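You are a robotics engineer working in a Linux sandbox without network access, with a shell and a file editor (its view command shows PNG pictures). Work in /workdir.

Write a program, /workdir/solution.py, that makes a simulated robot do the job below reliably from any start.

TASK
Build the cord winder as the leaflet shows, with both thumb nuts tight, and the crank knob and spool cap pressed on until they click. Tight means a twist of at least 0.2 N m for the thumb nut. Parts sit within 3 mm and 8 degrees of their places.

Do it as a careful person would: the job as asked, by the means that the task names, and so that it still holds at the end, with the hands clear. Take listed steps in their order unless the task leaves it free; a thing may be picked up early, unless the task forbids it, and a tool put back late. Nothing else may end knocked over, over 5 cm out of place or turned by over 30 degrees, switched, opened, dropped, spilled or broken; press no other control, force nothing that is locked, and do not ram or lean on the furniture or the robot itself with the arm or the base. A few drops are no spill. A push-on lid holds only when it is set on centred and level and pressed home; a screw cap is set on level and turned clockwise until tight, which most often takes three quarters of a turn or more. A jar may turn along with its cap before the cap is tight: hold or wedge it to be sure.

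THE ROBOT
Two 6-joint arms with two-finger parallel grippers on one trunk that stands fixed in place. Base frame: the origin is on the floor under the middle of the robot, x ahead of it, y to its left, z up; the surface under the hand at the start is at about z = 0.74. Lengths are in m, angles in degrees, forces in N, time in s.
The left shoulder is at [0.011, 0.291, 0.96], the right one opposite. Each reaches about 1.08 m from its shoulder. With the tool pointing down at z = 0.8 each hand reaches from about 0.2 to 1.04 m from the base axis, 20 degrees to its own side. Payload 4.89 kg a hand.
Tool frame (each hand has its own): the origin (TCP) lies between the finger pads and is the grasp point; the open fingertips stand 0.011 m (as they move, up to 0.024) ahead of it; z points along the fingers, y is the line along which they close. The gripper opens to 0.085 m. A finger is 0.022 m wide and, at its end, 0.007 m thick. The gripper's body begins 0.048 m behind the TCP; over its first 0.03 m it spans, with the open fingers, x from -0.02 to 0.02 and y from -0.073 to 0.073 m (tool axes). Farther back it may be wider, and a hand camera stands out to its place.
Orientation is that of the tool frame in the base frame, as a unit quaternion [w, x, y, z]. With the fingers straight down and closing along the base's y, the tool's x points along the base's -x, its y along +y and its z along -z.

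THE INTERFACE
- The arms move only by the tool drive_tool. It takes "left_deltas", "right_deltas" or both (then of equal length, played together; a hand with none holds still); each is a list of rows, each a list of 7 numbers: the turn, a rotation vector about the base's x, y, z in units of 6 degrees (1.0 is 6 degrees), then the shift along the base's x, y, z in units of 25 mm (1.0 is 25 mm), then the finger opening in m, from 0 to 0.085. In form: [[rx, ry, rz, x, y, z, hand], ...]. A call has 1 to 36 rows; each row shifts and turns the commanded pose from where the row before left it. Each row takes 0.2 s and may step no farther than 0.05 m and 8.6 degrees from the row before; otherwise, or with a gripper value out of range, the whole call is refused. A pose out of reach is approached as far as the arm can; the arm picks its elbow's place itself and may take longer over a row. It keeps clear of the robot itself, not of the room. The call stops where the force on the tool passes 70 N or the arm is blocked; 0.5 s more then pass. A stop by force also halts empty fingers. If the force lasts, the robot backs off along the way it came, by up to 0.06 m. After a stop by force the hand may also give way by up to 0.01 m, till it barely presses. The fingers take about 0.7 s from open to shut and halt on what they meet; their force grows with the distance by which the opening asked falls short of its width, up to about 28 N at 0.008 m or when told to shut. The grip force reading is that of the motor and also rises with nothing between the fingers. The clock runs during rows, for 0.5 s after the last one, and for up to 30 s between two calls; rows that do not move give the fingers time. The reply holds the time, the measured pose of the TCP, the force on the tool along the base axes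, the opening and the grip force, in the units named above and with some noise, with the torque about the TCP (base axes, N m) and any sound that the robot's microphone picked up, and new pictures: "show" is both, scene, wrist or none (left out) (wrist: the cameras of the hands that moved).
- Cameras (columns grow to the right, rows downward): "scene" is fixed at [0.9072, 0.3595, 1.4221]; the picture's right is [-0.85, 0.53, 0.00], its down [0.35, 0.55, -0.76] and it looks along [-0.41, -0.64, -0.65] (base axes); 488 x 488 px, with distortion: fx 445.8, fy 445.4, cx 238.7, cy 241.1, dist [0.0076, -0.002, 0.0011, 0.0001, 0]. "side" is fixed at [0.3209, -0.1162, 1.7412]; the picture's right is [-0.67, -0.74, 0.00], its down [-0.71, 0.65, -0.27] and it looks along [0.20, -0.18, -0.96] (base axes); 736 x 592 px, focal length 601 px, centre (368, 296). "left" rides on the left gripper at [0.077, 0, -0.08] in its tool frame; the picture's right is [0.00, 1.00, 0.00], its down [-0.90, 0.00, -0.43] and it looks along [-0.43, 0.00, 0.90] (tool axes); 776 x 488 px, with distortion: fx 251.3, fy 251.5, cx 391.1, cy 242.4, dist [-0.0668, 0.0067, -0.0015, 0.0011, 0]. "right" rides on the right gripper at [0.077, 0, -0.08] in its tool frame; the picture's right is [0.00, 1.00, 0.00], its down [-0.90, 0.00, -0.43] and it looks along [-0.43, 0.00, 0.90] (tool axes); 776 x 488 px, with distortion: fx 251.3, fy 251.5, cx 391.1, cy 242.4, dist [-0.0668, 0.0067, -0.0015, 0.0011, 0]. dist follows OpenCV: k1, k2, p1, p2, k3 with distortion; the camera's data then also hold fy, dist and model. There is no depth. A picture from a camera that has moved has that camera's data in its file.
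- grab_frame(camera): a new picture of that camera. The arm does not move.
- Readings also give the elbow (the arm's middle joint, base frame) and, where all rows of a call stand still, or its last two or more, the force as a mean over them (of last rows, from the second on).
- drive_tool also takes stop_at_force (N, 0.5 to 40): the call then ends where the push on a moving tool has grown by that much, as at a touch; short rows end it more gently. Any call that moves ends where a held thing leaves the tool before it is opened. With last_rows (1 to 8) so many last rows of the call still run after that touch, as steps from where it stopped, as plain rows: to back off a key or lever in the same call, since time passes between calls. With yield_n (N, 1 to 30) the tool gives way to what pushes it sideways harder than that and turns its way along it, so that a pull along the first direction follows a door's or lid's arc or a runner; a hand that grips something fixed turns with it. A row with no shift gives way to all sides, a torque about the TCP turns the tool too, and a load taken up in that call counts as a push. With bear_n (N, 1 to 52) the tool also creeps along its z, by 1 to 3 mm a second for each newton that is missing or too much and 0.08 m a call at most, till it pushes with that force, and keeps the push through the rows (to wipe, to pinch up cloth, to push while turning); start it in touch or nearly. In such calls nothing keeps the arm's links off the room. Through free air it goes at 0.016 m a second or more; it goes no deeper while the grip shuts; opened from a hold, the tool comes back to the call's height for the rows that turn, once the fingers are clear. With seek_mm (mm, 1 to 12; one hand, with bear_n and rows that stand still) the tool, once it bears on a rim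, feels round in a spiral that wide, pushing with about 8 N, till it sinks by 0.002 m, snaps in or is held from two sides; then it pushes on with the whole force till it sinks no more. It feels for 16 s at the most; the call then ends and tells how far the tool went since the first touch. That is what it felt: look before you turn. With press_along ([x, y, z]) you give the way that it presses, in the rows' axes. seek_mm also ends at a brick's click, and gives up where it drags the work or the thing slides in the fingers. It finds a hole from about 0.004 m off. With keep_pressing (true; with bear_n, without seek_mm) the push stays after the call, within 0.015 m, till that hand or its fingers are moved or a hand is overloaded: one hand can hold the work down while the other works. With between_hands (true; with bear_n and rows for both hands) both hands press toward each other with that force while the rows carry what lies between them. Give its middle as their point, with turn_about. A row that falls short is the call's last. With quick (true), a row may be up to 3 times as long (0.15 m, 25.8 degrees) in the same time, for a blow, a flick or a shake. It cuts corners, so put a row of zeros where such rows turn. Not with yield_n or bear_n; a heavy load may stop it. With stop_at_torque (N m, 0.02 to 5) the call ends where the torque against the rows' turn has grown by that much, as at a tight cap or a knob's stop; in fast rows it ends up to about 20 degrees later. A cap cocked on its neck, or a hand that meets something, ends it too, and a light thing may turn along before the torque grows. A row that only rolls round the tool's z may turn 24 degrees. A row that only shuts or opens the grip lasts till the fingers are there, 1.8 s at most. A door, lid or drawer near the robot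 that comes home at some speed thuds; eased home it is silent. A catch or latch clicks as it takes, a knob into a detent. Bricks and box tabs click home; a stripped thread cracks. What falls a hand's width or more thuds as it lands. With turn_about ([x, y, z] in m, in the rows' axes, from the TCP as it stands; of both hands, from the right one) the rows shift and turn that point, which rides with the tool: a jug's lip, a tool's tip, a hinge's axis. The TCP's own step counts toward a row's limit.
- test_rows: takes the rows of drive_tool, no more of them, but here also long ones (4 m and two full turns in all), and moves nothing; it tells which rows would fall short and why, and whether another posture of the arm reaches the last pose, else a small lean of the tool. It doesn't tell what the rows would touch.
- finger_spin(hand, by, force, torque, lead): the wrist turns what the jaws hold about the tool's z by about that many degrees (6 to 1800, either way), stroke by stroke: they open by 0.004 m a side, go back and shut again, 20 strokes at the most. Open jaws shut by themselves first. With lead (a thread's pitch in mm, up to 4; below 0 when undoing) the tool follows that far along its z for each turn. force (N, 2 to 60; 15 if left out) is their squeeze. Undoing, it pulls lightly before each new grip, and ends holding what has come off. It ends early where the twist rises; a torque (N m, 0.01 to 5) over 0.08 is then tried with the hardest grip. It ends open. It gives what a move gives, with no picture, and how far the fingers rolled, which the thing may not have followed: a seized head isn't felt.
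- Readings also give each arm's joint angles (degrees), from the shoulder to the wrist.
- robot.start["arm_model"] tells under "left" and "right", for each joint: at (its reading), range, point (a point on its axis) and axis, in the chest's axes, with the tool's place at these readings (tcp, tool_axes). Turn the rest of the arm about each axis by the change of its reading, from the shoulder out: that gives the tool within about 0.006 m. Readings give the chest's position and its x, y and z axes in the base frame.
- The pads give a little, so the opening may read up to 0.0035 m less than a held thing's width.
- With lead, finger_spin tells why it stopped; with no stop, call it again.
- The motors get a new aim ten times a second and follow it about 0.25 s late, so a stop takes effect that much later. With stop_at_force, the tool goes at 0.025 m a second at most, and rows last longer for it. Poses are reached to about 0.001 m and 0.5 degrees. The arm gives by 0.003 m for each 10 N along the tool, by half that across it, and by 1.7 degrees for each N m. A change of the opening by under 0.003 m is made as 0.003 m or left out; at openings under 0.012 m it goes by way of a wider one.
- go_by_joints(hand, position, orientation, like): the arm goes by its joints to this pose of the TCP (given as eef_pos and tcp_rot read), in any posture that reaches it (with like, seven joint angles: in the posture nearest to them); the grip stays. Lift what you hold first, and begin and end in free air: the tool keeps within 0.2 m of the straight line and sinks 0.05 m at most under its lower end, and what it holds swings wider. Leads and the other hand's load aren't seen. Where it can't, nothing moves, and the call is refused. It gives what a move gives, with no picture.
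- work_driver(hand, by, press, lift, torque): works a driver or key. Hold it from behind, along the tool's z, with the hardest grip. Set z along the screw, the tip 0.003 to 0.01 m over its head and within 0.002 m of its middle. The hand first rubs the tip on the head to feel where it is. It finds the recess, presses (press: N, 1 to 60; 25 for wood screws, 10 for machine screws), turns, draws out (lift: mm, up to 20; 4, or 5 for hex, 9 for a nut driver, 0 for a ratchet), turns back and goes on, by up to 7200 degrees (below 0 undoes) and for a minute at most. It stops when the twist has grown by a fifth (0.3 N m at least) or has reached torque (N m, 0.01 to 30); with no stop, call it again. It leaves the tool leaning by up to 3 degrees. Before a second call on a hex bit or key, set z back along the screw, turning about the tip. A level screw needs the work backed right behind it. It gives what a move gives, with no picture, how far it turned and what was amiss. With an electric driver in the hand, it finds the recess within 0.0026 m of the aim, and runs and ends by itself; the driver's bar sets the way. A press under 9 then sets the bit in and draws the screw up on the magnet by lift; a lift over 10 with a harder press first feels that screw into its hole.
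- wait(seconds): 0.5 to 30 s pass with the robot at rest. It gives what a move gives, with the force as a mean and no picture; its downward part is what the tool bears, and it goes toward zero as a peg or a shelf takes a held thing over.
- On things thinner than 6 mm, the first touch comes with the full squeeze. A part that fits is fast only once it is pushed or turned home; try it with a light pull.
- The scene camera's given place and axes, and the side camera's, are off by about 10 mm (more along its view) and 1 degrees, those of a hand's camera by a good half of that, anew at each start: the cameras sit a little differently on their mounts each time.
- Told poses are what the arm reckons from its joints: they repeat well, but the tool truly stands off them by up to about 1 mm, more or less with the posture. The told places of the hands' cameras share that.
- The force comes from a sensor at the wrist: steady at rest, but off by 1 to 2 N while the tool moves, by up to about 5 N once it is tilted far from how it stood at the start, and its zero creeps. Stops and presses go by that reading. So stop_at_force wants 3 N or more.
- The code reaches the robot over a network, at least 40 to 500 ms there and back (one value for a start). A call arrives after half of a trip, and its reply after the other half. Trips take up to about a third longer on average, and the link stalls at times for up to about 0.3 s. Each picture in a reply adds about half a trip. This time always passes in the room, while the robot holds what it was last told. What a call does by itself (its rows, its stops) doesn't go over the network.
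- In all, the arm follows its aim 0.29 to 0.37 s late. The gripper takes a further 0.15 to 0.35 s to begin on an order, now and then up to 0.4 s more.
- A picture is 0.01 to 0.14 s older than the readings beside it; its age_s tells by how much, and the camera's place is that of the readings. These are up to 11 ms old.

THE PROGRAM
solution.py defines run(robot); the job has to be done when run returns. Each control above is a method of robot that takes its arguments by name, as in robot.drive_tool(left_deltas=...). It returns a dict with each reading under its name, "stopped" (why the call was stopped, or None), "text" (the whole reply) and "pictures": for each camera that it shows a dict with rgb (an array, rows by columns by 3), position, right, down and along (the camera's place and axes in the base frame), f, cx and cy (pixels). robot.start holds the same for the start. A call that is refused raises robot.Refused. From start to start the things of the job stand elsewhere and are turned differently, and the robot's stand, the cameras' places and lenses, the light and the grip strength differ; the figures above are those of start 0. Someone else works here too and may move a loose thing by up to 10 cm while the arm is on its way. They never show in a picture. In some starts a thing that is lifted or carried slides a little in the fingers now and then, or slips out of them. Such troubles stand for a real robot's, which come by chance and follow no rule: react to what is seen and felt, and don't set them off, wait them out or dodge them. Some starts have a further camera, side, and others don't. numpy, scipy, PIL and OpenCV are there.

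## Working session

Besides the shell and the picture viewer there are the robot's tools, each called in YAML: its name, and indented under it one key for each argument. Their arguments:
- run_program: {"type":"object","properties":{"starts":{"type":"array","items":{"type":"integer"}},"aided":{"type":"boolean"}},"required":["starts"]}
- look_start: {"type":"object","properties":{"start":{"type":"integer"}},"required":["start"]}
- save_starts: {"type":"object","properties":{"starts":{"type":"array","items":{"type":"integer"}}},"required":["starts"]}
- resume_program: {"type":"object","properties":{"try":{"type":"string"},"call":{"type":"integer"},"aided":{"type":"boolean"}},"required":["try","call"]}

Start 0 reads:
clock: 0.0
left_eef_pos: [0.6439, 0.0569, 1.0131]
left_tcp_rot: [0.001, 0.002, 1.0, 0.0]
left_force: [0.0, 0.0, 0.0]
left_wrist_torque: [0.0, 0.0, 0.0]
left_width: 0.0852
left_grip_force: 0.0
left_joint angles: [20.6, 26.8, 0.0, 75.7, 102.5, 90.0, 20.4]
left_elbow: [0.237, 0.3461, 1.3391]
right_eef_pos: [0.5046, -0.4764, 1.0132]
right_tcp_rot: [0.001, 0.001, 1.0, 0.001]
right_force: [0.0, 0.0, 0.0]
right_wrist_torque: [0.0, 0.0, 0.0]
right_width: 0.0852
right_grip_force: 0.0
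right_joint angles: [-24.7, -5.9, 0.0, 114.8, 109.1, 89.9, -24.5]
right_elbow: [0.0231, -0.396, 1.383]
chest position: [0.0, 0.0001, 0.9602]
chest axes: [[1.0, -0.0002, 0.0], [0.0002, 1.0, 0.0], [0.0, 0.0, 1.0]]
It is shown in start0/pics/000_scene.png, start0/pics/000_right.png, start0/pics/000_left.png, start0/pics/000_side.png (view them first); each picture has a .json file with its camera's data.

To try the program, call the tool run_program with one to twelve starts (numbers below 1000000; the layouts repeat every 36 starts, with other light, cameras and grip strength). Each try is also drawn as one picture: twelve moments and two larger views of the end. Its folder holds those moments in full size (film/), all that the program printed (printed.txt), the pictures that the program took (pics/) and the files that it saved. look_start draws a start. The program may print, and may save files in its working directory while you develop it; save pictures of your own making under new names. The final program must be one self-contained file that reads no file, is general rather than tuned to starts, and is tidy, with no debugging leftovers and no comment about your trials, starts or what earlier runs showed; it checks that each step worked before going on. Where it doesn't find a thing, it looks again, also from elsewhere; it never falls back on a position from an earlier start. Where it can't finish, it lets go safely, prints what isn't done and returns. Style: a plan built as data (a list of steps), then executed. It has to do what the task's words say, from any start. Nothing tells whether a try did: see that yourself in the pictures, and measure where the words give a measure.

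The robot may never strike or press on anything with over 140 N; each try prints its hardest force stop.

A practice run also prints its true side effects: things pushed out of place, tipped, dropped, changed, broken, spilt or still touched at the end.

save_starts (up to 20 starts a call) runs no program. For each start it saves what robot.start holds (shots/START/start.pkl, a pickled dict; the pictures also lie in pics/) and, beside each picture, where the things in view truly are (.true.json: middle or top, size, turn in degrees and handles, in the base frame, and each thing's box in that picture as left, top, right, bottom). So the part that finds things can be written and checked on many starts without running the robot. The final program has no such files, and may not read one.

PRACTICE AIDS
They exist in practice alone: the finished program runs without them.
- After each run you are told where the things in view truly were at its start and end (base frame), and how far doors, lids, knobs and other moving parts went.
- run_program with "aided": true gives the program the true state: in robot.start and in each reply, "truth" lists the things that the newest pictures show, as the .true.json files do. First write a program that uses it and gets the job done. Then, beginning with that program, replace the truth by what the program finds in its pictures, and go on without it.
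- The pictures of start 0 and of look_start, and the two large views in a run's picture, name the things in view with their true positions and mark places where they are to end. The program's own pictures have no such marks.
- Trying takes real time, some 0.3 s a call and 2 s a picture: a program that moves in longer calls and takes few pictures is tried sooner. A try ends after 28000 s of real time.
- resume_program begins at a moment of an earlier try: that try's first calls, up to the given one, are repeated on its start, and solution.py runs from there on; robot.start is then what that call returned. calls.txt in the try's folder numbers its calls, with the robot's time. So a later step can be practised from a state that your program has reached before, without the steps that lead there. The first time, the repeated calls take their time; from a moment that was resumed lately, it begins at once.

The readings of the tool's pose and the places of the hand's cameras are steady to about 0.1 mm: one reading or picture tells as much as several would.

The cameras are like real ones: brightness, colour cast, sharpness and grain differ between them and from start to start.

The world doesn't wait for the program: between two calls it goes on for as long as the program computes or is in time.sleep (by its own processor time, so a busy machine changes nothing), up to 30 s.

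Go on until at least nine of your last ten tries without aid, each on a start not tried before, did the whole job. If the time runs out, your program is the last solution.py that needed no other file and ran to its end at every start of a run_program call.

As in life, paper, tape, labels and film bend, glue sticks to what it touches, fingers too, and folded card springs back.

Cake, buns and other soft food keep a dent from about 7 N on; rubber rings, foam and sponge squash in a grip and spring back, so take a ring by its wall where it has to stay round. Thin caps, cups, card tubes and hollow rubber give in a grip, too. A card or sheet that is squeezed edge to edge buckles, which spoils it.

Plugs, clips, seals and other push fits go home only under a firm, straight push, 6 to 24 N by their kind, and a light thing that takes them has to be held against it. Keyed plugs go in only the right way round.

```bash
cd /workdir; ls -laR . | head -60; nproc; free -g; python3 -c "import cv2, numpy, scipy; print(cv2.__version__, numpy.__version__, scipy.__version__)"; python3 --version
```

```text
.:
total 16
drwxr-xr-x  4 agent agent 4096 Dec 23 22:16 .
drwxr-xr-x 22 root  root  4096 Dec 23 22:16 ..
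drwxr-xr-x  2 agent agent 4096 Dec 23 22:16 pics
drwxr-xr-x  3 agent agent 4096 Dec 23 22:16 start0

./pics:
total 8
drwxr-xr-x 2 agent agent 4096 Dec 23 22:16 .
drwxr-xr-x 4 agent agent 4096 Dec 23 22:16 ..

./start0:
total 12
drwxr-xr-x 3 agent agent 4096 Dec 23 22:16 .
drwxr-xr-x 4 agent agent 4096 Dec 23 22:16 ..
drwxr-xr-x 2 agent agent 4096 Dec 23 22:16 pics

./start0/pics:
total 2024
drwxr-xr-x 2 agent agent   4096 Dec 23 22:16 .
drwxr-xr-x 3 agent agent   4096 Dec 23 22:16 ..
-rw-r--r-- 1 agent agent    274 Jan  1  1970 000_left.json
-rw-r--r-- 1 agent agent 486609 Jan  1  1970 000_left.png
-rw-r--r-- 1 agent agent    274 Jan  1  1970 000_right.json
-rw-r--r-- 1 agent agent 474427 Jan  1  1970 000_right.png
-rw-r--r-- 1 agent agent    275 Jan  1  1970 000_scene.json
-rw-r--r-- 1 agent agent 372430 Jan  1  1970 000_scene.png
-rw-r--r-- 1 agent agent    199 Jan  1  1970 000_side.json
-rw-r--r-- 1 agent agent 712509 Jan  1  1970 000_side.png
2
               total        used        free      shared  buff/cache   available
Mem:               3           0           3           0           0           3
Swap:              0           0           0
4.12.0 2.3.5 1.16.1
Python 3.13.15
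```

View /workdir/start0/pics/000_scene.png

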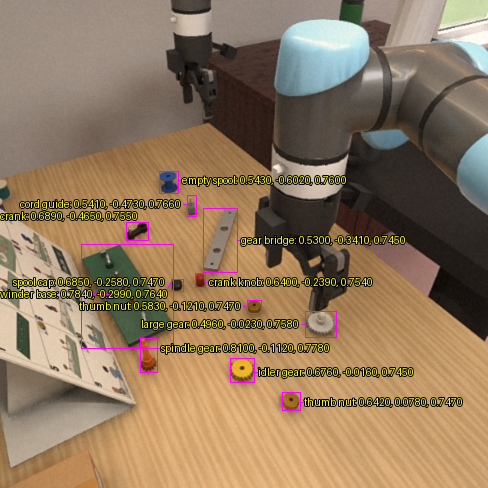

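View /workdir/start0/pics/000_right.png

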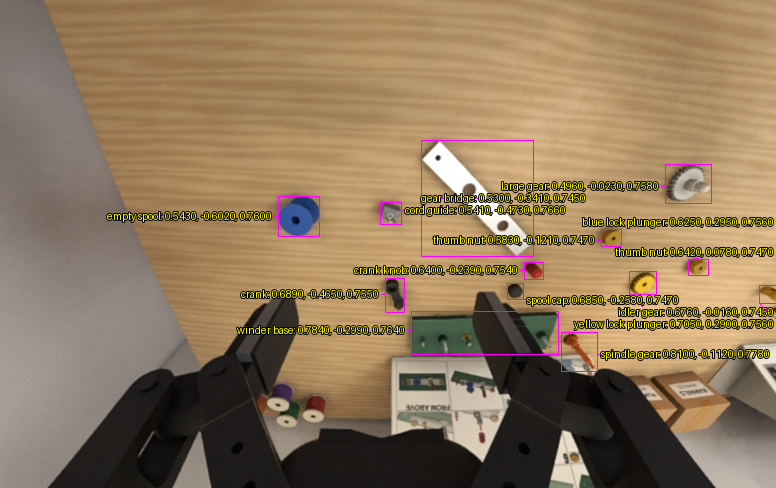

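View /workdir/start0/pics/000_left.png

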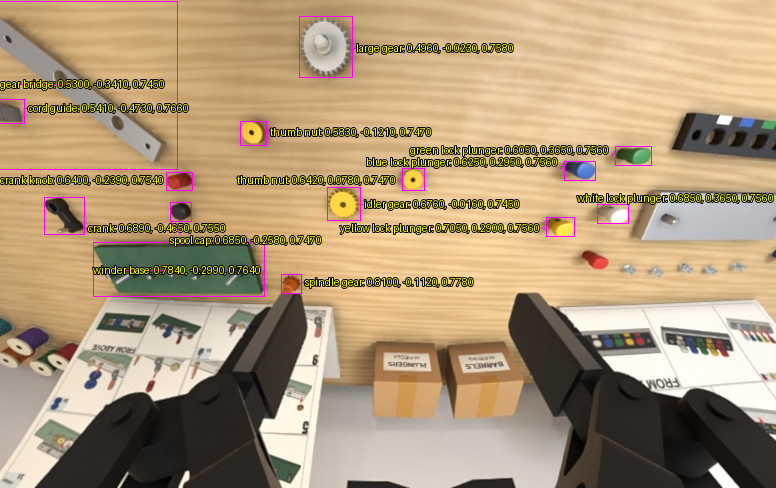

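View /workdir/start0/pics/000_side.png

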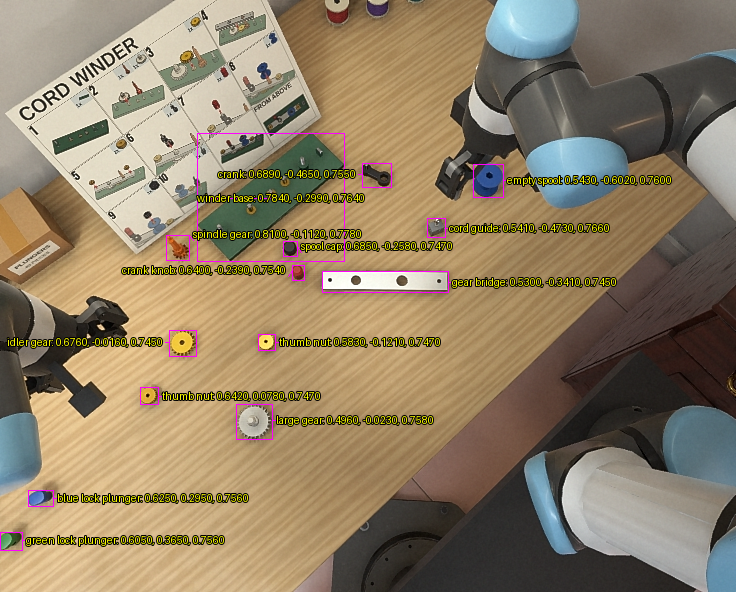

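save_starts:
  starts: [0,1,2,3,4,5,6,7,8,9,10,11,12,13,14,15,16,17]

```text
shots/0: start.pkl, pics/000_scene.true.json, pics/000_right.true.json, pics/000_left.true.json, pics/000_side.true.json
shots/1: start.pkl, pics/000_scene.true.json, pics/000_right.true.json, pics/000_left.true.json, pics/000_side.true.json
shots/2: start.pkl, pics/000_scene.true.json, pics/000_right.true.json, pics/000_left.true.json, pics/000_side.true.json
shots/3: start.pkl, pics/000_scene.true.json, pics/000_right.true.json, pics/000_left.true.json, pics/000_side.true.json
shots/4: start.pkl, pics/000_scene.true.json, pics/000_right.true.json, pics/000_left.true.json, pics/000_side.true.json
shots/5: start.pkl, pics/000_scene.true.json, pics/000_right.true.json, pics/000_left.true.json, pics/000_side.true.json
shots/6: start.pkl, pics/000_scene.true.json, pics/000_right.true.json, pics/000_left.true.json, pics/000_side.true.json
shots/7: start.pkl, pics/000_scene.true.json, pics/000_right.true.json, pics/000_left.true.json, pics/000_side.true.json
shots/8: start.pkl, pics/000_scene.true.json, pics/000_right.true.json, pics/000_left.true.json, pics/000_side.true.json
shots/9: start.pkl, pics/000_scene.true.json, pics/000_right.true.json, pics/000_left.true.json, pics/000_side.true.json
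shots/10: start.pkl, pics/000_scene.true.json, pics/000_right.true.json, pics/000_left.true.json, pics/000_side.true.json
shots/11: start.pkl, pics/000_scene.true.json, pics/000_right.true.json, pics/000_left.true.json, pics/000_side.true.json
shots/12: start.pkl, pics/000_scene.true.json, pics/000_right.true.json, pics/000_left.true.json, pics/000_side.true.json
shots/13: start.pkl, pics/000_scene.true.json, pics/000_right.true.json, pics/000_left.true.json, pics/000_side.true.json
shots/14: start.pkl, pics/000_scene.true.json, pics/000_right.true.json, pics/000_left.true.json, pics/000_side.true.json
shots/15: start.pkl, pics/000_scene.true.json, pics/000_right.true.json, pics/000_left.true.json, pics/000_side.true.json
shots/16: start.pkl, pics/000_scene.true.json, pics/000_right.true.json, pics/000_left.true.json, pics/000_side.true.json
shots/17: start.pkl, pics/000_scene.true.json, pics/000_right.true.json, pics/000_left.true.json, pics/000_side.true.json
```

```bash
cd /workdir; cat start0/pics/*.json; ls -R shots | head -40
```

```text
{"position": [0.5666, 0.0565, 1.0925], "right": [0.0038, 1.0, -0.0021], "down": [0.9019, -0.0025, 0.432], "along": [0.432, -0.0035, -0.9019], "f": 251.3, "cx": 391.1, "cy": 242.4, "fy": 251.5, "dist": [-0.0668, 0.0067, -0.0015, 0.0011, 0], "model": "radial", "age_s": 0.104}{"position": [0.4277, -0.476, 1.0936], "right": [0.003, 1.0, -0.0005], "down": [0.9017, -0.0025, 0.4324], "along": [0.4324, -0.0018, -0.9017], "f": 251.3, "cx": 391.1, "cy": 242.4, "fy": 251.5, "dist": [-0.0668, 0.0067, -0.0015, 0.0011, 0], "model": "radial", "age_s": 0.11}{"position": [0.9072, 0.3595, 1.4221], "right": [-0.8453, 0.5343, 0.0], "down": [0.3482, 0.5508, -0.7586], "along": [-0.4053, -0.6412, -0.6516], "f": 445.8, "cx": 238.7, "cy": 241.1, "fy": 445.4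, "dist": [0.0076, -0.002, 0.0011, 0.0001, 0], "model": "radial", "age_s": 0.098}{"position": [0.3209, -0.1162, 1.7412], "right": [-0.6707, -0.7417, 0.0], "down": [-0.7143, 0.6459, -0.2695], "along": [0.1999, -0.1808, -0.963], "f": 600.7, "cx": 368.0, "cy": 296.0, "age_s": 0.115}shots:
0
1
10
11
12
13
14
15
16
17
2
3
4
5
6
7
8
9

shots/0:
pics
start.pkl

shots/0/pics:
000_left.json
000_left.png
000_left.true.json
000_right.json
000_right.png
000_right.true.json
000_scene.json
000_scene.png
000_scene.true.json
000_side.json
000_side.png
000_side.true.json

shots/1:
pics
```

save_starts:
  starts: [18,19,20,21,22,23,24,25,26,27,28,29,30,31,32,33,34,35]

```text
shots/18: start.pkl, pics/000_scene.true.json, pics/000_right.true.json, pics/000_left.true.json, pics/000_side.true.json
shots/19: start.pkl, pics/000_scene.true.json, pics/000_right.true.json, pics/000_left.true.json, pics/000_side.true.json
shots/20: start.pkl, pics/000_scene.true.json, pics/000_right.true.json, pics/000_left.true.json, pics/000_side.true.json
shots/21: start.pkl, pics/000_scene.true.json, pics/000_right.true.json, pics/000_left.true.json, pics/000_side.true.json
shots/22: start.pkl, pics/000_scene.true.json, pics/000_right.true.json, pics/000_left.true.json, pics/000_side.true.json
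shots/23: start.pkl, pics/000_scene.true.json, pics/000_right.true.json, pics/000_left.true.json, pics/000_side.true.json
shots/24: start.pkl, pics/000_scene.true.json, pics/000_right.true.json, pics/000_left.true.json, pics/000_side.true.json
shots/25: start.pkl, pics/000_scene.true.json, pics/000_right.true.json, pics/000_left.true.json, pics/000_side.true.json
shots/26: start.pkl, pics/000_scene.true.json, pics/000_right.true.json, pics/000_left.true.json, pics/000_side.true.json
shots/27: start.pkl, pics/000_scene.true.json, pics/000_right.true.json, pics/000_left.true.json, pics/000_side.true.json
shots/28: start.pkl, pics/000_scene.true.json, pics/000_right.true.json, pics/000_left.true.json, pics/000_side.true.json
shots/29: start.pkl, pics/000_scene.true.json, pics/000_right.true.json, pics/000_left.true.json, pics/000_side.true.json
shots/30: start.pkl, pics/000_scene.true.json, pics/000_right.true.json, pics/000_left.true.json, pics/000_side.true.json
shots/31: start.pkl, pics/000_scene.true.json, pics/000_right.true.json, pics/000_left.true.json, pics/000_side.true.json
shots/32: start.pkl, pics/000_scene.true.json, pics/000_right.true.json, pics/000_left.true.json, pics/000_side.true.json
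shots/33: start.pkl, pics/000_scene.true.json, pics/000_right.true.json, pics/000_left.true.json, pics/000_side.true.json
shots/34: start.pkl, pics/000_scene.true.json, pics/000_right.true.json, pics/000_left.true.json, pics/000_side.true.json
shots/35: start.pkl, pics/000_scene.true.json, pics/000_right.true.json, pics/000_left.true.json, pics/000_side.true.json
```

```bash
cd /workdir; cat shots/0/pics/000_side.true.json; echo; cat shots/0/pics/000_left.true.json; python3 -c "
import pickle
s=pickle.load(open('shots/0/start.pkl','rb'))
for k,v in s.items():
    if k=='pictures':
        for c,p in v.items(): print(c,{a:(b if a!='rgb' else b.shape) for a,b in p.items()})
    else: print(k,':',v)
"
```

```text
{"time_s": 0.0, "things": [{"name": "winder base", "centre": [0.784, -0.299, 0.764], "size": [0.27, 0.09, 0.049], "yaw": -89.0, "tilt": 0, "foot_top_z": [0.74, 0.789], "box": [197, 133, 344, 261]}, {"name": "large gear", "centre": [0.496, -0.023, 0.758], "size": [0.056, 0.055, 0.036], "yaw": -17.0, "tilt": 0, "foot_top_z": [0.74, 0.776], "box": [236, 404, 272, 439]}, {"name": "idler gear", "centre": [0.676, -0.016, 0.745], "size": [0.044, 0.044, 0.01], "yaw": -44.0, "tilt": 0, "foot_top_z": [0.74, 0.75], "box": [169, 330, 196, 356]}, {"name": "spindle gear", "centre": [0.81, -0.112, 0.778], "size": [0.028, 0.028, 0.076], "yaw": 169.0, "tilt": 0, "foot_top_z": [0.74, 0.815], "box": [166, 235, 189, 260]}, {"name": "gear bridge", "centre": [0.53, -0.341, 0.745], "size": [0.216, 0.032, 0.01], "yaw": 47.0, "tilt": 0, "foot_top_z": [0.74, 0.75], "box": [322, 271, 448, 292]}, {"name": "crank", "centre": [0.689, -0.465, 0.755], "size": [0.057, 0.024, 0.03], "yaw": 19.0, "tilt": 0, "foot_top_z": [0.74, 0.77], "box": [362, 163, 391, 187]}, {"name": "empty spool", "centre":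 [0.543, -0.602, 0.76], "size": [0.046, 0.046, 0.04], "yaw": -107.0, "tilt": 0, "foot_top_z": [0.74, 0.78], "box": [473, 164, 503, 197]}, {"name": "cord guide", "centre": [0.541, -0.473, 0.766], "size": [0.018, 0.024, 0.052], "yaw": -20.0, "tilt": 0, "foot_top_z": [0.74, 0.792], "box": [427, 218, 445, 237]}, {"name": "thumb nut", "centre": [0.583, -0.121, 0.747], "size": [0.026, 0.026, 0.015], "yaw": 88.0, "tilt": 0, "foot_top_z": [0.74, 0.755], "box": [258, 334, 275, 350]}, {"name": "thumb nut", "centre": [0.642, 0.078, 0.747], "size": [0.026, 0.026, 0.015], "yaw": -177.0, "tilt": 0, "foot_top_z": [0.74, 0.755], "box": [140, 387, 158, 404]}, {"name": "crank knob", "centre": [0.64, -0.239, 0.754], "size": [0.019, 0.019, 0.028], "yaw": 179.0, "tilt": 0, "foot_top_z": [0.74, 0.768], "box": [292, 265, 304, 280]}, {"name": "spool cap", "centre": [0.685, -0.258, 0.747], "size": [0.024, 0.024, 0.015], "yaw": 8.0, "tilt": 0, "foot_top_z": [0.74, 0.755], "box": [283, 241, 297, 256]}, {"name": "blue lock plunger", "centre": [0.625, 0.295, 0.756], "size": [0.026, 0.02, 0.031], "yaw": -108.0, "tilt": 0, "foot_top_z": [0.74, 0.771], "box": [28, 490, 53, 506]}, {"name": "yellow lock plunger", "centre": [0.705, 0.29, 0.756], "size": [0.026, 0.02, 0.031], "yaw": -75.0, "tilt": 0, "foot_top_z": [0.74, 0.771]}, {"name": "green lock plunger", "centre": [0.605, 0.365, 0.756], "size": [0.026, 0.02, 0.031], "yaw": -84.0, "tilt": 0, "foot_top_z": [0.74, 0.771], "box": [0, 532, 22, 550]}, {"name": "white lock plunger", "centre": [0.685, 0.365, 0.756], "size": [0.026, 0.02, 0.031], "yaw": -80.0, "tilt": 0, "foot_top_z": [0.74, 0.771]}]}
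{"time_s": 0.0, "things": [{"name": "winder base", "centre": [0.784, -0.299, 0.764], "size": [0.27, 0.09, 0.049], "yaw": -89.0, "tilt": 0, "foot_top_z": [0.74, 0.789], "box": [93, 242, 264, 296]}, {"name": "large gear", "centre": [0.496, -0.023, 0.758], "size": [0.056, 0.055, 0.036], "yaw": -17.0, "tilt": 0, "foot_top_z": [0.74, 0.776], "box": [299, 16, 352, 77]}, {"name": "idler gear", "centre": [0.676, -0.016, 0.745], "size": [0.044, 0.044, 0.01], "yaw": -44.0, "tilt": 0, "foot_top_z": [0.74, 0.75], "box": [327, 187, 360, 220]}, {"name": "spindle gear", "centre": [0.81, -0.112, 0.778], "size": [0.028, 0.028, 0.076], "yaw": 169.0, "tilt": 0, "foot_top_z": [0.74, 0.815], "box": [281, 274, 301, 293]}, {"name": "gear bridge", "centre": [0.53, -0.341, 0.745], "size": [0.216, 0.032, 0.01], "yaw": 47.0, "tilt": 0, "foot_top_z": [0.74, 0.75], "box": [-10, 1, 177, 169]}, {"name": "crank", "centre": [0.689, -0.465, 0.755], "size": [0.057, 0.024, 0.03], "yaw": 19.0, "tilt": 0, "foot_top_z": [0.74, 0.77], "box": [44, 197, 84, 234]}, {"name": "empty spool", "centre": [0.543, -0.602, 0.76], "size": [0.046, 0.046, 0.04], "yaw": -107.0, "tilt": 0, "foot_top_z": [0.74, 0.78]}, {"name": "cord guide", "centre": [0.541, -0.473, 0.766], "size": [0.018, 0.024, 0.052], "yaw": -20.0, "tilt": 0, "foot_top_z": [0.74, 0.792], "box": [-9, 99, 24, 123]}, {"name": "thumb nut", "centre": [0.583, -0.121, 0.747], "size": [0.026, 0.026, 0.015], "yaw": 88.0, "tilt": 0, "foot_top_z": [0.74, 0.755], "box": [240, 121, 266, 145]}, {"name": "thumb nut", "centre": [0.642, 0.078, 0.747], "size": [0.026, 0.026, 0.015], "yaw": -177.0, "tilt": 0, "foot_top_z": [0.74, 0.755], "box": [402, 168, 424, 190]}, {"name": "crank knob", "centre": [0.64, -0.239, 0.754], "size": [0.019, 0.019, 0.028], "yaw": 179.0, "tilt": 0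, "foot_top_z": [0.74, 0.768], "box": [166, 172, 192, 190]}, {"name": "spool cap", "centre": [0.685, -0.258, 0.747], "size": [0.024, 0.024, 0.015], "yaw": 8.0, "tilt": 0, "foot_top_z": [0.74, 0.755], "box": [170, 202, 191, 221]}, {"name": "blue lock plunger", "centre": [0.625, 0.295, 0.756], "size": [0.026, 0.02, 0.031], "yaw": -108.0, "tilt": 0, "foot_top_z": [0.74, 0.771], "box": [564, 161, 595, 180]}, {"name": "yellow lock plunger", "centre": [0.705, 0.29, 0.756], "size": [0.026, 0.02, 0.031], "yaw": -75.0, "tilt": 0, "foot_top_z": [0.74, 0.771], "box": [546, 217, 574, 236]}, {"name": "green lock plunger", "centre": [0.605, 0.365, 0.756], "size": [0.026, 0.02, 0.031], "yaw": -84.0, "tilt": 0, "foot_top_z": [0.74, 0.771], "box": [615, 146, 651, 165]}, {"name": "white lock plunger", "centre": [0.685, 0.365, 0.756], "size": [0.026, 0.02, 0.031], "yaw": -80.0, "tilt": 0, "foot_top_z": [0.74, 0.771], "box": [597, 204, 628, 223]}]}stopped : None
text : clock: 0.0
left_eef_pos: [0.6439, 0.0569, 1.0131]
left_tcp_rot: [0.001, 0.002, 1.0, 0.0]
left_force: [0.0, 0.0, 0.0]
left_wrist_torque: [0.0, 0.0, 0.0]
left_width: 0.0852
left_grip_force: 0.0
left_joint angles: [20.6, 26.8, 0.0, 75.7, 102.5, 90.0, 20.4]
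left_elbow: [0.237, 0.3461, 1.3391]
right_eef_pos: [0.5046, -0.4764, 1.0132]
right_tcp_rot: [0.001, 0.001, 1.0, 0.001]
right_force: [0.0, 0.0, 0.0]
right_wrist_torque: [0.0, 0.0, 0.0]
right_width: 0.0852
right_grip_force: 0.0
right_joint angles: [-24.7, -5.9, 0.0, 114.8, 109.1, 89.9, -24.5]
right_elbow: [0.0231, -0.396, 1.383]
chest position: [0.0, 0.0001, 0.9602]
chest axes: [[1.0, -0.0002, 0.0], [0.0002, 1.0, 0.0], [0.0, 0.0, 1.0]]
clock : 0.0
left_eef_pos : [0.6439, 0.0569, 1.0131]
left_tcp_rot : [0.001, 0.002, 1.0, 0.0]
left_force : [0.0, 0.0, 0.0]
left_wrist_torque : [0.0, 0.0, 0.0]
left_width : 0.0852
left_grip_force : 0.0
left_joint angles : [20.6, 26.8, 0.0, 75.7, 102.5, 90.0, 20.4]
left_elbow : [0.237, 0.3461, 1.3391]
right_eef_pos : [0.5046, -0.4764, 1.0132]
right_tcp_rot : [0.001, 0.001, 1.0, 0.001]
right_force : [0.0, 0.0, 0.0]
right_wrist_torque : [0.0, 0.0, 0.0]
right_width : 0.0852
right_grip_force : 0.0
right_joint angles : [-24.7, -5.9, 0.0, 114.8, 109.1, 89.9, -24.5]
right_elbow : [0.0231, -0.396, 1.383]
chest position : [0.0, 0.0001, 0.9602]
chest axes : [[1.0, -0.0002, 0.0], [0.0002, 1.0, 0.0], [0.0, 0.0, 1.0]]
scene {'position': array([0.9072, 0.3595, 1.4221]), 'right': array([-0.8453,  0.5343,  0.    ]), 'down': array([ 0.3482,  0.5508, -0.7586]), 'along': array([-0.4053, -0.6412, -0.6516]), 'f': 445.8, 'cx': 238.7, 'cy': 241.1, 'fy': 445.4, 'dist': array([ 0.0076, -0.002 ,  0.0011,  0.0001,  0.    ]), 'model': 'radial', 'age_s': 0.098, 'rgb': (488, 488, 3)}
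right {'position': array([ 0.4277, -0.476 ,  1.0936]), 'right': array([ 3.e-03,  1.e+00, -5.e-04]), 'down': array([ 0.9017, -0.0025,  0.4324]), 'along': array([ 0.4324, -0.0018, -0.9017]), 'f': 251.3, 'cx': 391.1, 'cy': 242.4, 'fy': 251.5, 'dist': array([-0.0668,  0.0067, -0.0015,  0.0011,  0.    ]), 'model': 'radial', 'age_s': 0.11, 'rgb': (488, 776, 3)}
left {'position': array([0.5666, 0.0565, 1.0925]), 'right': array([ 0.0038,  1.    , -0.0021]), 'down': array([ 0.9019, -0.0025,  0.432 ]), 'along': array([ 0.432 , -0.0035, -0.9019]), 'f': 251.3, 'cx': 391.1, 'cy': 242.4, 'fy': 251.5, 'dist': array([-0.0668,  0.0067, -0.0015,  0.0011,  0.    ]), 'model': 'radial', 'age_s': 0.104, 'rgb': (488, 776, 3)}
side {'position': array([ 0.3209, -0.1162,  1.7412]), 'right': array([-0.6707, -0.7417,  0.    ]), 'down': array([-0.7143,  0.6459, -0.2695]), 'along': array([ 0.1999, -0.1808, -0.963 ]), 'f': 600.7, 'cx': 368.0, 'cy': 296.0, 'age_s': 0.115, 'rgb': (592, 736, 3)}
arm_model : {'left': {'at': [20.62, 26.76, 0.0, 75.69, 102.53, 90.0, 20.44], 'range': [[-170.0, 170.0], [-95.0, 112.0], [0.0, 0.0], [2.0, 164.0], [-66.0, 273.0], [-170.0, 170.0], [-175.0, 175.0]], 'point': [[0.06, 0.42, 0.0], [0.0114, 0.2908, 0.0], [0.0114, 0.2908, 0.0], [0.2366, 0.346, 0.3795], [0.5949, 0.2112, 0.295], [0.5502, 0.0924, 0.295], [0.6439, 0.0571, 0.1952]], 'axis': [[0.0, 0.0, -1.0], [0.3522, 0.9359, 0.0], [0.0, 0.0, 0.0], [0.3522, 0.9359, 0.0], [-0.3522, -0.9359, 0.0], [0.9359, -0.3522, 0.0016], [-0.0014, 0.0006, 1.0]], 'slides': [False, False, False, False, False, False, False], 'tcp': [0.6441, 0.057, 0.0531], 'tool_axes': [[-1.0, 0.0032, -0.0014], [0.0032, 1.0, -0.0006], [0.0014, -0.0006, -1.0]]}, 'right': {'at': [-24.65, -5.85, 0.0, 114.85, 109.07, 89.9, -24.51], 'range': [[-170.0, 170.0], [-95.0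, 112.0], [0.0, 0.0], [2.0, 164.0], [-66.0, 273.0], [-170.0, 170.0], [-175.0, 175.0]], 'point': [[0.06, -0.42, 0.0], [0.1176, -0.2946, 0.0], [0.1176, -0.2946, 0.0], [0.0235, -0.3956, 0.4228], [0.3604, -0.5502, 0.2952], [0.4134, -0.4347, 0.2952], [0.5045, -0.4763, 0.1953]], 'axis': [[0.0, 0.0, 1.0], [0.4171, 0.9089, 0.0], [0.0, 0.0, 0.0], [0.4171, 0.9089, 0.0], [-0.4171, -0.9089, 0.0], [-0.9089, 0.4171, -0.0013], [0.0019, 0.001, -1.0]], 'slides': [False, False, False, False, False, False, False], 'tcp': [0.5047, -0.4762, 0.0533], 'tool_axes': [[-1.0, 0.0024, -0.0019], [0.0024, 1.0, 0.001], [0.0019, 0.001, -1.0]]}}
```

```bash
cd /workdir; cat > truth_tab.py <<'E'
import json,glob,pickle,numpy as np
for s in range(36):
    T={}
    for f in sorted(glob.glob(f'shots/{s}/pics/*.true.json')):
        for t in json.load(open(f))['things']:
            T[(t['name'],tuple(t['centre']))]=t
    st=pickle.load(open(f'shots/{s}/start.pkl','rb'))
    print('==',s,list(st['pictures']),st['left_eef_pos'],st['right_eef_pos'],st['chest position'])
    print('   ','; '.join(f"{k[0]} {k[1][0]:.3f},{k[1][1]:.3f} {t['yaw']:.0f}" for k,t in sorted(T.items()) if 'plunger' not in k[0]))
E
python3 truth_tab.py
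```

```text
== 0 ['scene', 'right', 'left', 'side'] [0.6439, 0.0569, 1.0131] [0.5046, -0.4764, 1.0132] [0.0, 0.0001, 0.9602]
    cord guide 0.541,-0.473 -20; crank 0.689,-0.465 19; crank knob 0.640,-0.239 179; empty spool 0.543,-0.602 -107; gear bridge 0.530,-0.341 47; idler gear 0.676,-0.016 -44; large gear 0.496,-0.023 -17; spindle gear 0.810,-0.112 169; spool cap 0.685,-0.258 8; thumb nut 0.583,-0.121 88; thumb nut 0.642,0.078 -177; winder base 0.784,-0.299 -89
== 1 ['scene', 'right', 'left', 'side'] [0.5443, 0.1347, 1.0886] [0.5379, -0.3794, 1.0596] [-0.0, -0.0001, 0.96]
    cord guide 0.723,-0.463 -154; crank 0.653,-0.543 -11; crank knob 0.806,-0.593 -104; empty spool 0.906,-0.312 154; gear bridge 0.605,-0.229 -4; idler gear 0.702,-0.074 84; large gear 0.987,0.057 -38; spindle gear 0.630,-0.165 109; spool cap 0.672,-0.320 -12; thumb nut 0.660,0.122 104; thumb nut 0.785,-0.013 -48; winder base 0.808,-0.241 93
== 2 ['scene', 'right', 'left', 'side'] [0.5261, 0.194, 1.039] [0.649, -0.4023, 1.0191] [0.0001, 0.0, 0.96]
    cord guide 0.834,-0.343 -37; crank 0.806,-0.398 2; crank knob 0.855,-0.493 68; empty spool 0.938,-0.307 90; gear bridge 0.607,-0.332 -140; idler gear 0.970,0.125 -49; large gear 0.742,-0.184 141; spindle gear 0.783,0.139 -164; spool cap 0.683,-0.500 -96; thumb nut 0.730,-0.067 -164; thumb nut 1.034,0.027 -166; winder base 0.889,-0.080 -101
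== 3 ['scene', 'right', 'left', 'side'] [0.6109, 0.0574, 1.0088] [0.6585, -0.3958, 1.0375] [-0.0, -0.0001, 0.9599]
    cord guide 0.820,-0.515 49; crank 0.808,-0.675 -20; crank knob 0.720,-0.415 160; empty spool 0.660,-0.489 -100; gear bridge 0.638,-0.283 164; idler gear 0.716,-0.107 -75; large gear 0.822,-0.080 -176; spindle gear 0.867,0.096 -165; spool cap 0.697,-0.626 43; thumb nut 0.815,-0.012 -167; thumb nut 0.906,-0.003 -172; winder base 0.850,-0.299 -101
== 4 ['scene', 'right', 'left', 'side'] [0.5516, 0.103, 0.9938] [0.54, -0.5041, 0.9891] [0.0, -0.0002, 0.9599]
    cord guide 0.849,-0.621 -143; crank 0.706,-0.552 142; crank knob 0.624,-0.313 -148; empty spool 0.917,-0.482 -48; gear bridge 0.518,-0.451 56; idler gear 0.949,0.145 -9; large gear 0.789,0.112 168; spindle gear 0.670,0.025 -30; spool cap 0.630,-0.358 -23; thumb nut 0.609,-0.095 2; thumb nut 0.796,-0.036 -101; winder base 0.795,-0.272 64
== 5 ['scene', 'right', 'left', 'side'] [0.5573, 0.059, 1.0578] [0.4683, -0.4838, 1.0123] [-0.0002, 0.0, 0.96]
    cord guide 0.918,-0.505 100; crank 0.951,-0.385 -91; crank knob 0.876,-0.678 5; empty spool 0.886,-0.567 131; gear bridge 0.647,-0.431 -110; idler gear 0.875,-0.080 111; large gear 0.689,-0.079 -100; spindle gear 0.720,-0.274 52; spool cap 0.745,-0.416 -152; thumb nut 0.811,0.005 99; thumb nut 0.879,0.076 89; winder base 0.854,-0.289 -84
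== 6 ['scene', 'right', 'left', 'side'] [0.5532, 0.0903, 1.0216] [0.5676, -0.3575, 1.0688] [0.0001, 0.0001, 0.9602]
    cord guide 0.619,-0.316 -83; crank 0.831,-0.553 -123; crank knob 0.820,-0.381 54; empty spool 0.570,-0.412 135; gear bridge 0.683,-0.145 -92; idler gear 0.615,-0.221 -110; large gear 0.728,0.053 106; spindle gear 0.975,0.037 -126; spool cap 0.715,-0.398 -176; thumb nut 0.526,-0.066 38; thumb nut 0.808,0.035 -88; winder base 0.810,-0.176 -77
== 7 ['scene', 'right', 'left', 'side'] [0.5411, 0.1461, 1.0835] [0.5138, -0.4352, 1.0638] [0.0001, 0.0001, 0.9601]
    cord guide 0.620,-0.602 6; crank 0.698,-0.500 116; crank knob 0.824,-0.449 -37; empty spool 0.888,-0.313 -157; gear bridge 0.585,-0.222 -84; idler gear 0.859,0.163 159; large gear 0.888,-0.125 13; spindle gear 0.918,-0.226 -167; spool cap 0.731,-0.563 14; thumb nut 0.569,-0.073 28; thumb nut 0.665,0.100 27; winder base 0.765,-0.248 -98
== 8 ['scene', 'right', 'left', 'side'] [0.56, 0.0199, 1.0402] [0.5154, -0.4574, 0.9876] [0.0001, 0.0001, 0.96]
    cord guide 0.650,-0.652 -167; crank 0.463,-0.510 111; crank knob 0.534,-0.433 -44; empty spool 0.699,-0.729 153; gear bridge 0.532,-0.287 -88; idler gear 0.675,-0.131 -149; large gear 0.876,0.001 49; spindle gear 0.601,0.046 169; spool cap 0.804,-0.641 8; thumb nut 0.756,-0.156 155; thumb nut 0.777,-0.290 58; winder base 0.666,-0.330 -78
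== 9 ['scene', 'right', 'left', 'side'] [0.4694, -0.0686, 1.0762] [0.4758, -0.5797, 1.088] [-0.0001, 0.0, 0.9599]
    cord guide 0.749,-0.603 23; crank 0.684,-0.664 151; crank knob 0.517,-0.308 154; empty spool 0.458,-0.700 176; gear bridge 0.496,-0.447 91; idler gear 0.656,-0.160 0; large gear 0.427,-0.176 -120; spindle gear 0.749,-0.182 179; spool cap 0.639,-0.555 59; thumb nut 0.589,-0.146 -147; thumb nut 0.797,-0.114 -114; winder base 0.625,-0.355 -101
== 10 ['scene', 'right', 'left', 'side'] [0.6434, 0.0632, 0.9964] [0.5229, -0.4115, 1.0486] [-0.0001, 0.0, 0.9601]
    cord guide 0.487,-0.319 43; crank 0.552,-0.424 -151; crank knob 0.736,-0.429 110; empty spool 0.784,-0.294 100; gear bridge 0.494,-0.229 -173; idler gear 0.804,-0.126 -159; large gear 0.671,-0.013 -90; spindle gear 0.671,0.180 -176; spool cap 0.714,-0.543 96; thumb nut 0.583,-0.161 166; thumb nut 0.704,0.095 -59; winder base 0.690,-0.220 -90
== 11 ['scene', 'right', 'left', 'side'] [0.5574, 0.0615, 1.0572] [0.592, -0.4094, 1.0261] [-0.0001, -0.0, 0.9601]
    cord guide 0.607,-0.381 98; crank 0.480,-0.463 31; crank knob 0.448,-0.326 -76; empty spool 0.822,-0.532 -57; gear bridge 0.552,-0.254 178; idler gear 0.768,-0.009 134; large gear 0.526,-0.118 15; leaflet 0.959,-0.265 -90; spindle gear 0.710,0.097 63; spool cap 0.709,-0.651 130; thumb nut 0.630,-0.189 143; thumb nut 0.758,-0.087 76; winder base 0.761,-0.305 -108
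== 12 ['scene', 'right', 'left', 'side'] [0.5573, 0.0597, 1.0732] [0.4828, -0.4105, 1.0198] [-0.0, 0.0001, 0.96]
    cord guide 0.695,-0.469 -16; crank 0.610,-0.455 62; crank knob 0.581,-0.375 136; empty spool 0.810,-0.274 62; gear bridge 0.487,-0.134 89; idler gear 0.768,0.088 -99; large gear 0.580,0.187 -143; spindle gear 0.725,0.000 123; spool cap 0.498,-0.401 -176; thumb nut 0.554,-0.099 153; thumb nut 0.683,0.071 -109; winder base 0.702,-0.225 -84
== 13 ['scene', 'right', 'left', 'side'] [0.5392, 0.1526, 0.9926] [0.5875, -0.3129, 0.9812] [-0.0002, 0.0001, 0.96]
    cord guide 0.669,-0.517 -95; crank 0.658,-0.221 -99; crank knob 0.662,-0.460 87; empty spool 0.497,-0.432 -61; gear bridge 0.508,-0.116 -28; idler gear 0.759,0.072 102; large gear 0.662,0.084 79; spindle gear 0.546,0.139 -10; spool cap 0.668,-0.565 164; thumb nut 0.677,0.195 21; thumb nut 0.884,0.152 -150; winder base 0.750,-0.201 -87
== 14 ['scene', 'right', 'left', 'side'] [0.5576, 0.0542, 1.0724] [0.5761, -0.3665, 1.0233] [-0.0002, 0.0, 0.96]
    cord guide 0.667,-0.721 -6; crank 0.608,-0.579 9; crank knob 0.784,-0.658 -55; empty spool 0.822,-0.425 104; gear bridge 0.665,-0.503 9; idler gear 0.641,-0.043 -144; large gear 0.618,-0.126 76; spindle gear 0.832,0.085 -176; spool cap 0.600,-0.404 -48; thumb nut 0.701,-0.189 43; thumb nut 0.773,0.118 173; winder base 0.685,-0.313 177
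== 15 ['scene', 'right', 'left', 'side'] [0.56, 0.032, 1.0271] [0.4701, -0.595, 1.0778] [0.0001, -0.0001, 0.96]
    cord guide 0.862,-0.586 -49; crank 0.653,-0.571 -147; crank knob 0.816,-0.676 69; empty spool 0.763,-0.564 -12; gear bridge 0.625,-0.265 -101; idler gear 0.828,-0.037 -85; large gear 0.706,-0.007 170; spindle gear 0.864,-0.308 -134; spool cap 0.566,-0.649 -24; thumb nut 0.624,-0.078 55; thumb nut 0.847,0.069 -128; winder base 0.772,-0.336 -90
== 16 ['scene', 'right', 'left', 'side'] [0.5592, 0.0452, 1.0829] [0.6134, -0.4797, 1.0254] [-0.0, -0.0, 0.96]
    cord guide 0.622,-0.448 14; crank 0.575,-0.452 -98; crank knob 0.816,-0.481 -121; empty spool 0.713,-0.489 -44; gear bridge 0.504,-0.021 90; idler gear 0.794,0.047 170; large gear 0.596,-0.185 165; spindle gear 0.856,-0.163 -73; spool cap 0.802,-0.556 71; thumb nut 0.714,-0.050 12; thumb nut 0.735,0.098 -100; winder base 0.761,-0.245 -89
== 17 ['scene', 'right', 'left', 'side'] [0.559, -0.0301, 1.0539] [0.4162, -0.5276, 1.0837] [0.0001, 0.0, 0.9599]
    cord guide 0.747,-0.576 159; crank 0.736,-0.099 9; crank knob 0.648,-0.385 -84; empty spool 0.646,-0.657 -36; gear bridge 0.502,-0.414 92; idler gear 0.799,0.139 65; large gear 0.526,-0.005 -169; spindle gear 0.582,-0.244 -43; spool cap 0.717,-0.519 79; thumb nut 0.665,-0.089 94; thumb nut 0.764,-0.025 -28; winder base 0.763,-0.334 102
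== 18 ['scene', 'right', 'left', 'side'] [0.557, 0.0617, 1.032] [0.4918, -0.3721, 1.085] [-0.0001, -0.0001, 0.9601]
    cord guide 0.865,-0.446 -96; crank 0.821,-0.537 43; crank knob 0.660,-0.507 -82; empty spool 0.620,-0.568 123; gear bridge 0.597,-0.162 -140; idler gear 0.810,0.010 85; large gear 0.676,-0.352 -42; spindle gear 0.891,-0.185 -153; spool cap 0.648,-0.432 -151; thumb nut 0.839,0.178 35; thumb nut 0.953,0.112 100; winder base 0.802,-0.200 -89
== 19 ['scene', 'right', 'left', 'side'] [0.5535, 0.0842, 1.0751] [0.625, -0.4656, 1.0839] [-0.0, 0.0, 0.96]
    cord guide 0.931,-0.271 -115; crank 0.614,-0.352 22; crank knob 0.622,-0.478 68; empty spool 0.707,-0.516 80; gear bridge 0.688,-0.257 97; idler gear 0.833,0.022 122; large gear 0.715,-0.024 -135; spindle gear 0.819,-0.099 -89; spool cap 0.850,-0.634 154; thumb nut 0.930,-0.139 -49; thumb nut 0.955,0.056 -169; winder base 0.839,-0.279 -88
== 20 ['scene', 'right', 'left', 'side'] [0.5586, 0.0478, 1.0502] [0.618, -0.4899, 1.0671] [0.0, 0.0, 0.9602]
    cord guide 0.676,-0.653 -30; crank 0.792,-0.575 -42; crank knob 0.776,-0.382 74; empty spool 0.800,-0.321 115; gear bridge 0.551,-0.275 122; idler gear 0.530,-0.109 93; large gear 0.842,0.097 85; spindle gear 0.762,-0.037 -55; spool cap 0.739,-0.443 -75; thumb nut 0.698,0.020 -14; thumb nut 0.802,-0.105 113; winder base 0.690,-0.270 -90
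== 21 ['scene', 'right', 'left', 'side'] [0.555, 0.0794, 1.024] [0.6615, -0.456, 1.0421] [0.0, -0.0001, 0.9599]
    cord guide 0.702,-0.561 -66; crank 0.861,-0.493 151; crank knob 0.984,-0.453 -140; empty spool 0.557,-0.281 -158; gear bridge 0.617,-0.137 -33; idler gear 0.883,-0.182 20; large gear 0.732,0.007 85; spindle gear 0.972,0.056 -161; spool cap 0.875,-0.395 -113; thumb nut 0.823,0.140 -39; thumb nut 0.886,-0.289 158; winder base 0.790,-0.220 -90
== 22 ['scene', 'right', 'left', 'side'] [0.6535, -0.011, 0.9918] [0.3977, -0.4608, 1.043] [-0.0, 0.0002, 0.96]
    cord guide 0.862,-0.182 158; crank 0.835,-0.462 86; crank knob 0.718,-0.539 164; empty spool 0.775,-0.551 -89; gear bridge 0.520,-0.384 -51; idler gear 0.641,-0.213 -158; large gear 0.611,-0.023 58; leaflet 0.997,-0.237 -90; spindle gear 0.598,-0.146 -109; spool cap 0.964,-0.495 32; thumb nut 0.826,-0.279 103; thumb nut 0.921,0.068 -19; winder base 0.741,-0.254 -91
== 23 ['scene', 'right', 'left', 'side'] [0.5502, 0.107, 1.0087] [0.6303, -0.4676, 1.025] [-0.0, 0.0001, 0.9598]
    cord guide 0.661,-0.484 140; crank 0.568,-0.249 -82; crank knob 0.899,-0.531 19; empty spool 0.821,-0.516 -146; gear bridge 0.604,-0.456 93; idler gear 0.796,0.126 44; large gear 0.912,0.038 -148; spindle gear 0.840,-0.060 139; spool cap 0.905,-0.445 -113; thumb nut 0.847,0.203 22; thumb nut 0.881,-0.179 23; winder base 0.766,-0.277 -77
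== 24 ['scene', 'right', 'left', 'side'] [0.5495, 0.111, 1.0576] [0.5582, -0.4072, 1.0885] [0.0002, -0.0001, 0.96]
    cord guide 0.865,-0.642 123; crank 0.869,-0.554 -91; crank knob 0.970,-0.531 129; empty spool 0.717,-0.236 -89; gear bridge 0.702,-0.467 -49; idler gear 0.941,-0.306 -102; large gear 0.858,0.120 121; spindle gear 0.927,-0.397 21; spool cap 0.965,-0.464 173; thumb nut 0.829,-0.038 121; thumb nut 0.946,0.136 -2; winder base 0.831,-0.219 90
== 25 ['scene', 'right', 'left', 'side'] [0.6414, 0.1725, 1.0203] [0.6195, -0.3623, 1.0273] [-0.0, 0.0001, 0.9601]
    cord guide 0.806,-0.599 -34; crank 0.647,-0.439 12; crank knob 0.750,-0.299 -118; empty spool 0.686,-0.309 119; gear bridge 0.730,-0.147 -97; idler gear 0.900,0.058 149; large gear 1.021,-0.025 166; spindle gear 0.808,-0.049 -131; spool cap 0.940,-0.263 53; thumb nut 0.861,-0.035 -4; thumb nut 0.975,0.158 -23; winder base 0.857,-0.245 -92
== 26 ['scene', 'right', 'left', 'side'] [0.5566, -0.0655, 1.0317] [0.4414, -0.5626, 1.0455] [0.0001, -0.0001, 0.9601]
    cord guide 0.635,-0.505 27; crank 0.721,-0.461 85; crank knob 0.658,-0.227 -101; empty spool 0.714,-0.372 117; gear bridge 0.580,-0.258 -89; idler gear 0.757,-0.156 -1; large gear 0.475,-0.030 50; spindle gear 0.638,-0.305 31; spool cap 0.847,-0.555 -152; thumb nut 0.689,-0.176 103; thumb nut 0.807,-0.264 131; winder base 0.462,-0.284 -103
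== 27 ['scene', 'right', 'left', 'side'] [0.4693, -0.0664, 1.089] [0.448, -0.5431, 1.0005] [-0.0003, -0.0002, 0.9601]
    cord guide 0.803,-0.536 -115; crank 0.547,-0.573 -9; crank knob 0.554,-0.181 -35; empty spool 0.481,-0.491 147; gear bridge 0.492,-0.224 -89; idler gear 0.718,-0.025 85; large gear 0.574,0.060 103; spindle gear 0.548,-0.080 29; spool cap 0.538,-0.412 74; thumb nut 0.698,-0.123 -50; thumb nut 0.781,-0.344 -93; winder base 0.696,-0.326 89
== 28 ['scene', 'right', 'left', 'side'] [0.6408, 0.1294, 1.0161] [0.5256, -0.3756, 1.007] [-0.0001, -0.0, 0.9602]
    cord guide 0.571,-0.536 -21; crank 0.804,-0.494 24; crank knob 0.531,-0.418 90; empty spool 0.907,-0.213 -172; gear bridge 0.697,-0.400 0; idler gear 0.916,0.016 -138; large gear 0.905,-0.075 103; spindle gear 0.722,-0.121 -57; spool cap 0.853,-0.610 130; thumb nut 0.803,0.119 -45; thumb nut 1.008,-0.016 118; winder base 0.707,-0.253 11
== 29 ['scene', 'right', 'left', 'side'] [0.6436, 0.0646, 0.9926] [0.6183, -0.4961, 0.9802] [-0.0003, 0.0001, 0.9601]
    cord guide 0.514,-0.339 47; crank 0.678,-0.574 -175; crank knob 0.813,-0.415 -147; empty spool 0.571,-0.477 149; gear bridge 0.529,-0.189 52; idler gear 0.857,0.113 -108; large gear 0.610,0.161 98; spindle gear 0.707,-0.007 124; spool cap 0.702,-0.415 6; thumb nut 0.583,0.020 -123; thumb nut 0.809,-0.022 -16; winder base 0.781,-0.242 98
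== 30 ['scene', 'right', 'left', 'side'] [0.5961, 0.0852, 1.025] [0.5385, -0.5081, 1.0763] [-0.0002, 0.0001, 0.9601]
    cord guide 0.642,-0.342 146; crank 0.598,-0.407 36; crank knob 0.548,-0.247 -38; empty spool 0.843,-0.567 178; gear bridge 0.551,-0.109 -129; idler gear 0.914,0.079 -16; large gear 0.634,0.152 -24; spindle gear 0.870,-0.056 9; spool cap 0.837,-0.332 166; thumb nut 0.789,-0.037 -40; thumb nut 0.898,-0.272 -138; winder base 0.751,-0.236 -90
== 31 ['scene', 'right', 'left', 'side'] [0.5419, 0.1423, 1.0773] [0.6267, -0.3196, 1.0344] [-0.0, 0.0001, 0.9601]
    cord guide 0.733,-0.499 -95; crank 0.898,-0.195 33; crank knob 0.828,-0.393 179; empty spool 0.674,-0.211 -67; gear bridge 0.616,-0.344 145; idler gear 0.658,-0.115 -32; large gear 0.906,-0.098 -111; spindle gear 0.610,0.025 107; spool cap 0.878,-0.464 56; thumb nut 0.783,0.115 -70; thumb nut 0.904,-0.030 -104; winder base 0.797,-0.204 -85
== 32 ['scene', 'right', 'left', 'side'] [0.6425, 0.074, 0.9846] [0.6145, -0.4879, 0.9996] [0.0003, -0.0001, 0.9598]
    cord guide 0.741,-0.477 61; crank 0.672,-0.691 3; crank knob 0.549,-0.382 -149; empty spool 1.000,-0.628 161; gear bridge 0.638,-0.063 95; idler gear 0.717,-0.024 179; large gear 0.730,-0.284 41; spindle gear 0.709,0.081 -23; spool cap 0.768,-0.630 39; thumb nut 0.911,-0.179 -64; thumb nut 0.929,0.050 97; winder base 0.831,-0.349 -90
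== 33 ['scene', 'right', 'left', 'side'] [0.5549, 0.0753, 1.077] [0.4159, -0.4529, 1.0217] [0.0001, -0.0002, 0.9597]
    cord guide 0.740,-0.130 120; crank 0.710,-0.493 29; crank knob 0.761,-0.415 -154; empty spool 0.814,-0.546 -14; gear bridge 0.629,-0.325 158; idler gear 0.589,0.054 -166; large gear 0.683,0.033 18; spindle gear 0.482,0.015 -126; spool cap 0.702,-0.434 -149; thumb nut 0.767,-0.299 102; thumb nut 0.852,0.097 143; winder base 0.539,-0.156 0
== 34 ['scene', 'right', 'left', 'side'] [0.5983, 0.105, 1.077] [0.4857, -0.4415, 1.0048] [0.0001, -0.0001, 0.9598]
    cord guide 0.969,-0.387 180; crank 0.776,-0.524 67; crank knob 0.789,-0.456 129; empty spool 0.854,-0.564 -147; gear bridge 0.602,-0.279 122; idler gear 0.869,0.170 49; large gear 0.960,-0.283 98; spindle gear 0.646,-0.075 -147; spool cap 0.845,-0.433 145; thumb nut 0.662,-0.011 5; thumb nut 0.771,-0.016 -64; winder base 0.820,-0.258 -73
== 35 ['scene', 'right', 'left', 'side'] [0.5579, 0.0522, 1.0827] [0.5877, -0.5192, 1.0143] [0.0001, 0.0001, 0.96]
    cord guide 0.680,-0.313 110; crank 0.754,-0.618 29; crank knob 0.732,-0.478 78; empty spool 0.890,-0.438 -19; gear bridge 0.666,-0.140 -85; idler gear 0.662,0.032 116; large gear 0.895,-0.006 18; spindle gear 0.901,-0.147 113; spool cap 0.920,-0.221 -116; thumb nut 0.769,0.003 -76; thumb nut 0.793,0.063 -101; winder base 0.785,-0.268 -91
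```

```bash
cd /workdir; python3 -c "
from PIL import Image
im=Image.open('shots/0/pics/000_side.png').crop((0,0,340,270)).resize((1360,1080),Image.LANCZOS); im.save('/tmp/a.png')
ims=[Image.open(f'shots/{s}/pics/000_side.png') for s in range(1,7)]
W=Image.new('RGB',(736*3,592*2))
for i,m in enumerate(ims): W.paste(m,((i%3)*736,(i//3)*592))
W.save('/tmp/b.png')
"
```

```text
(no output)
```

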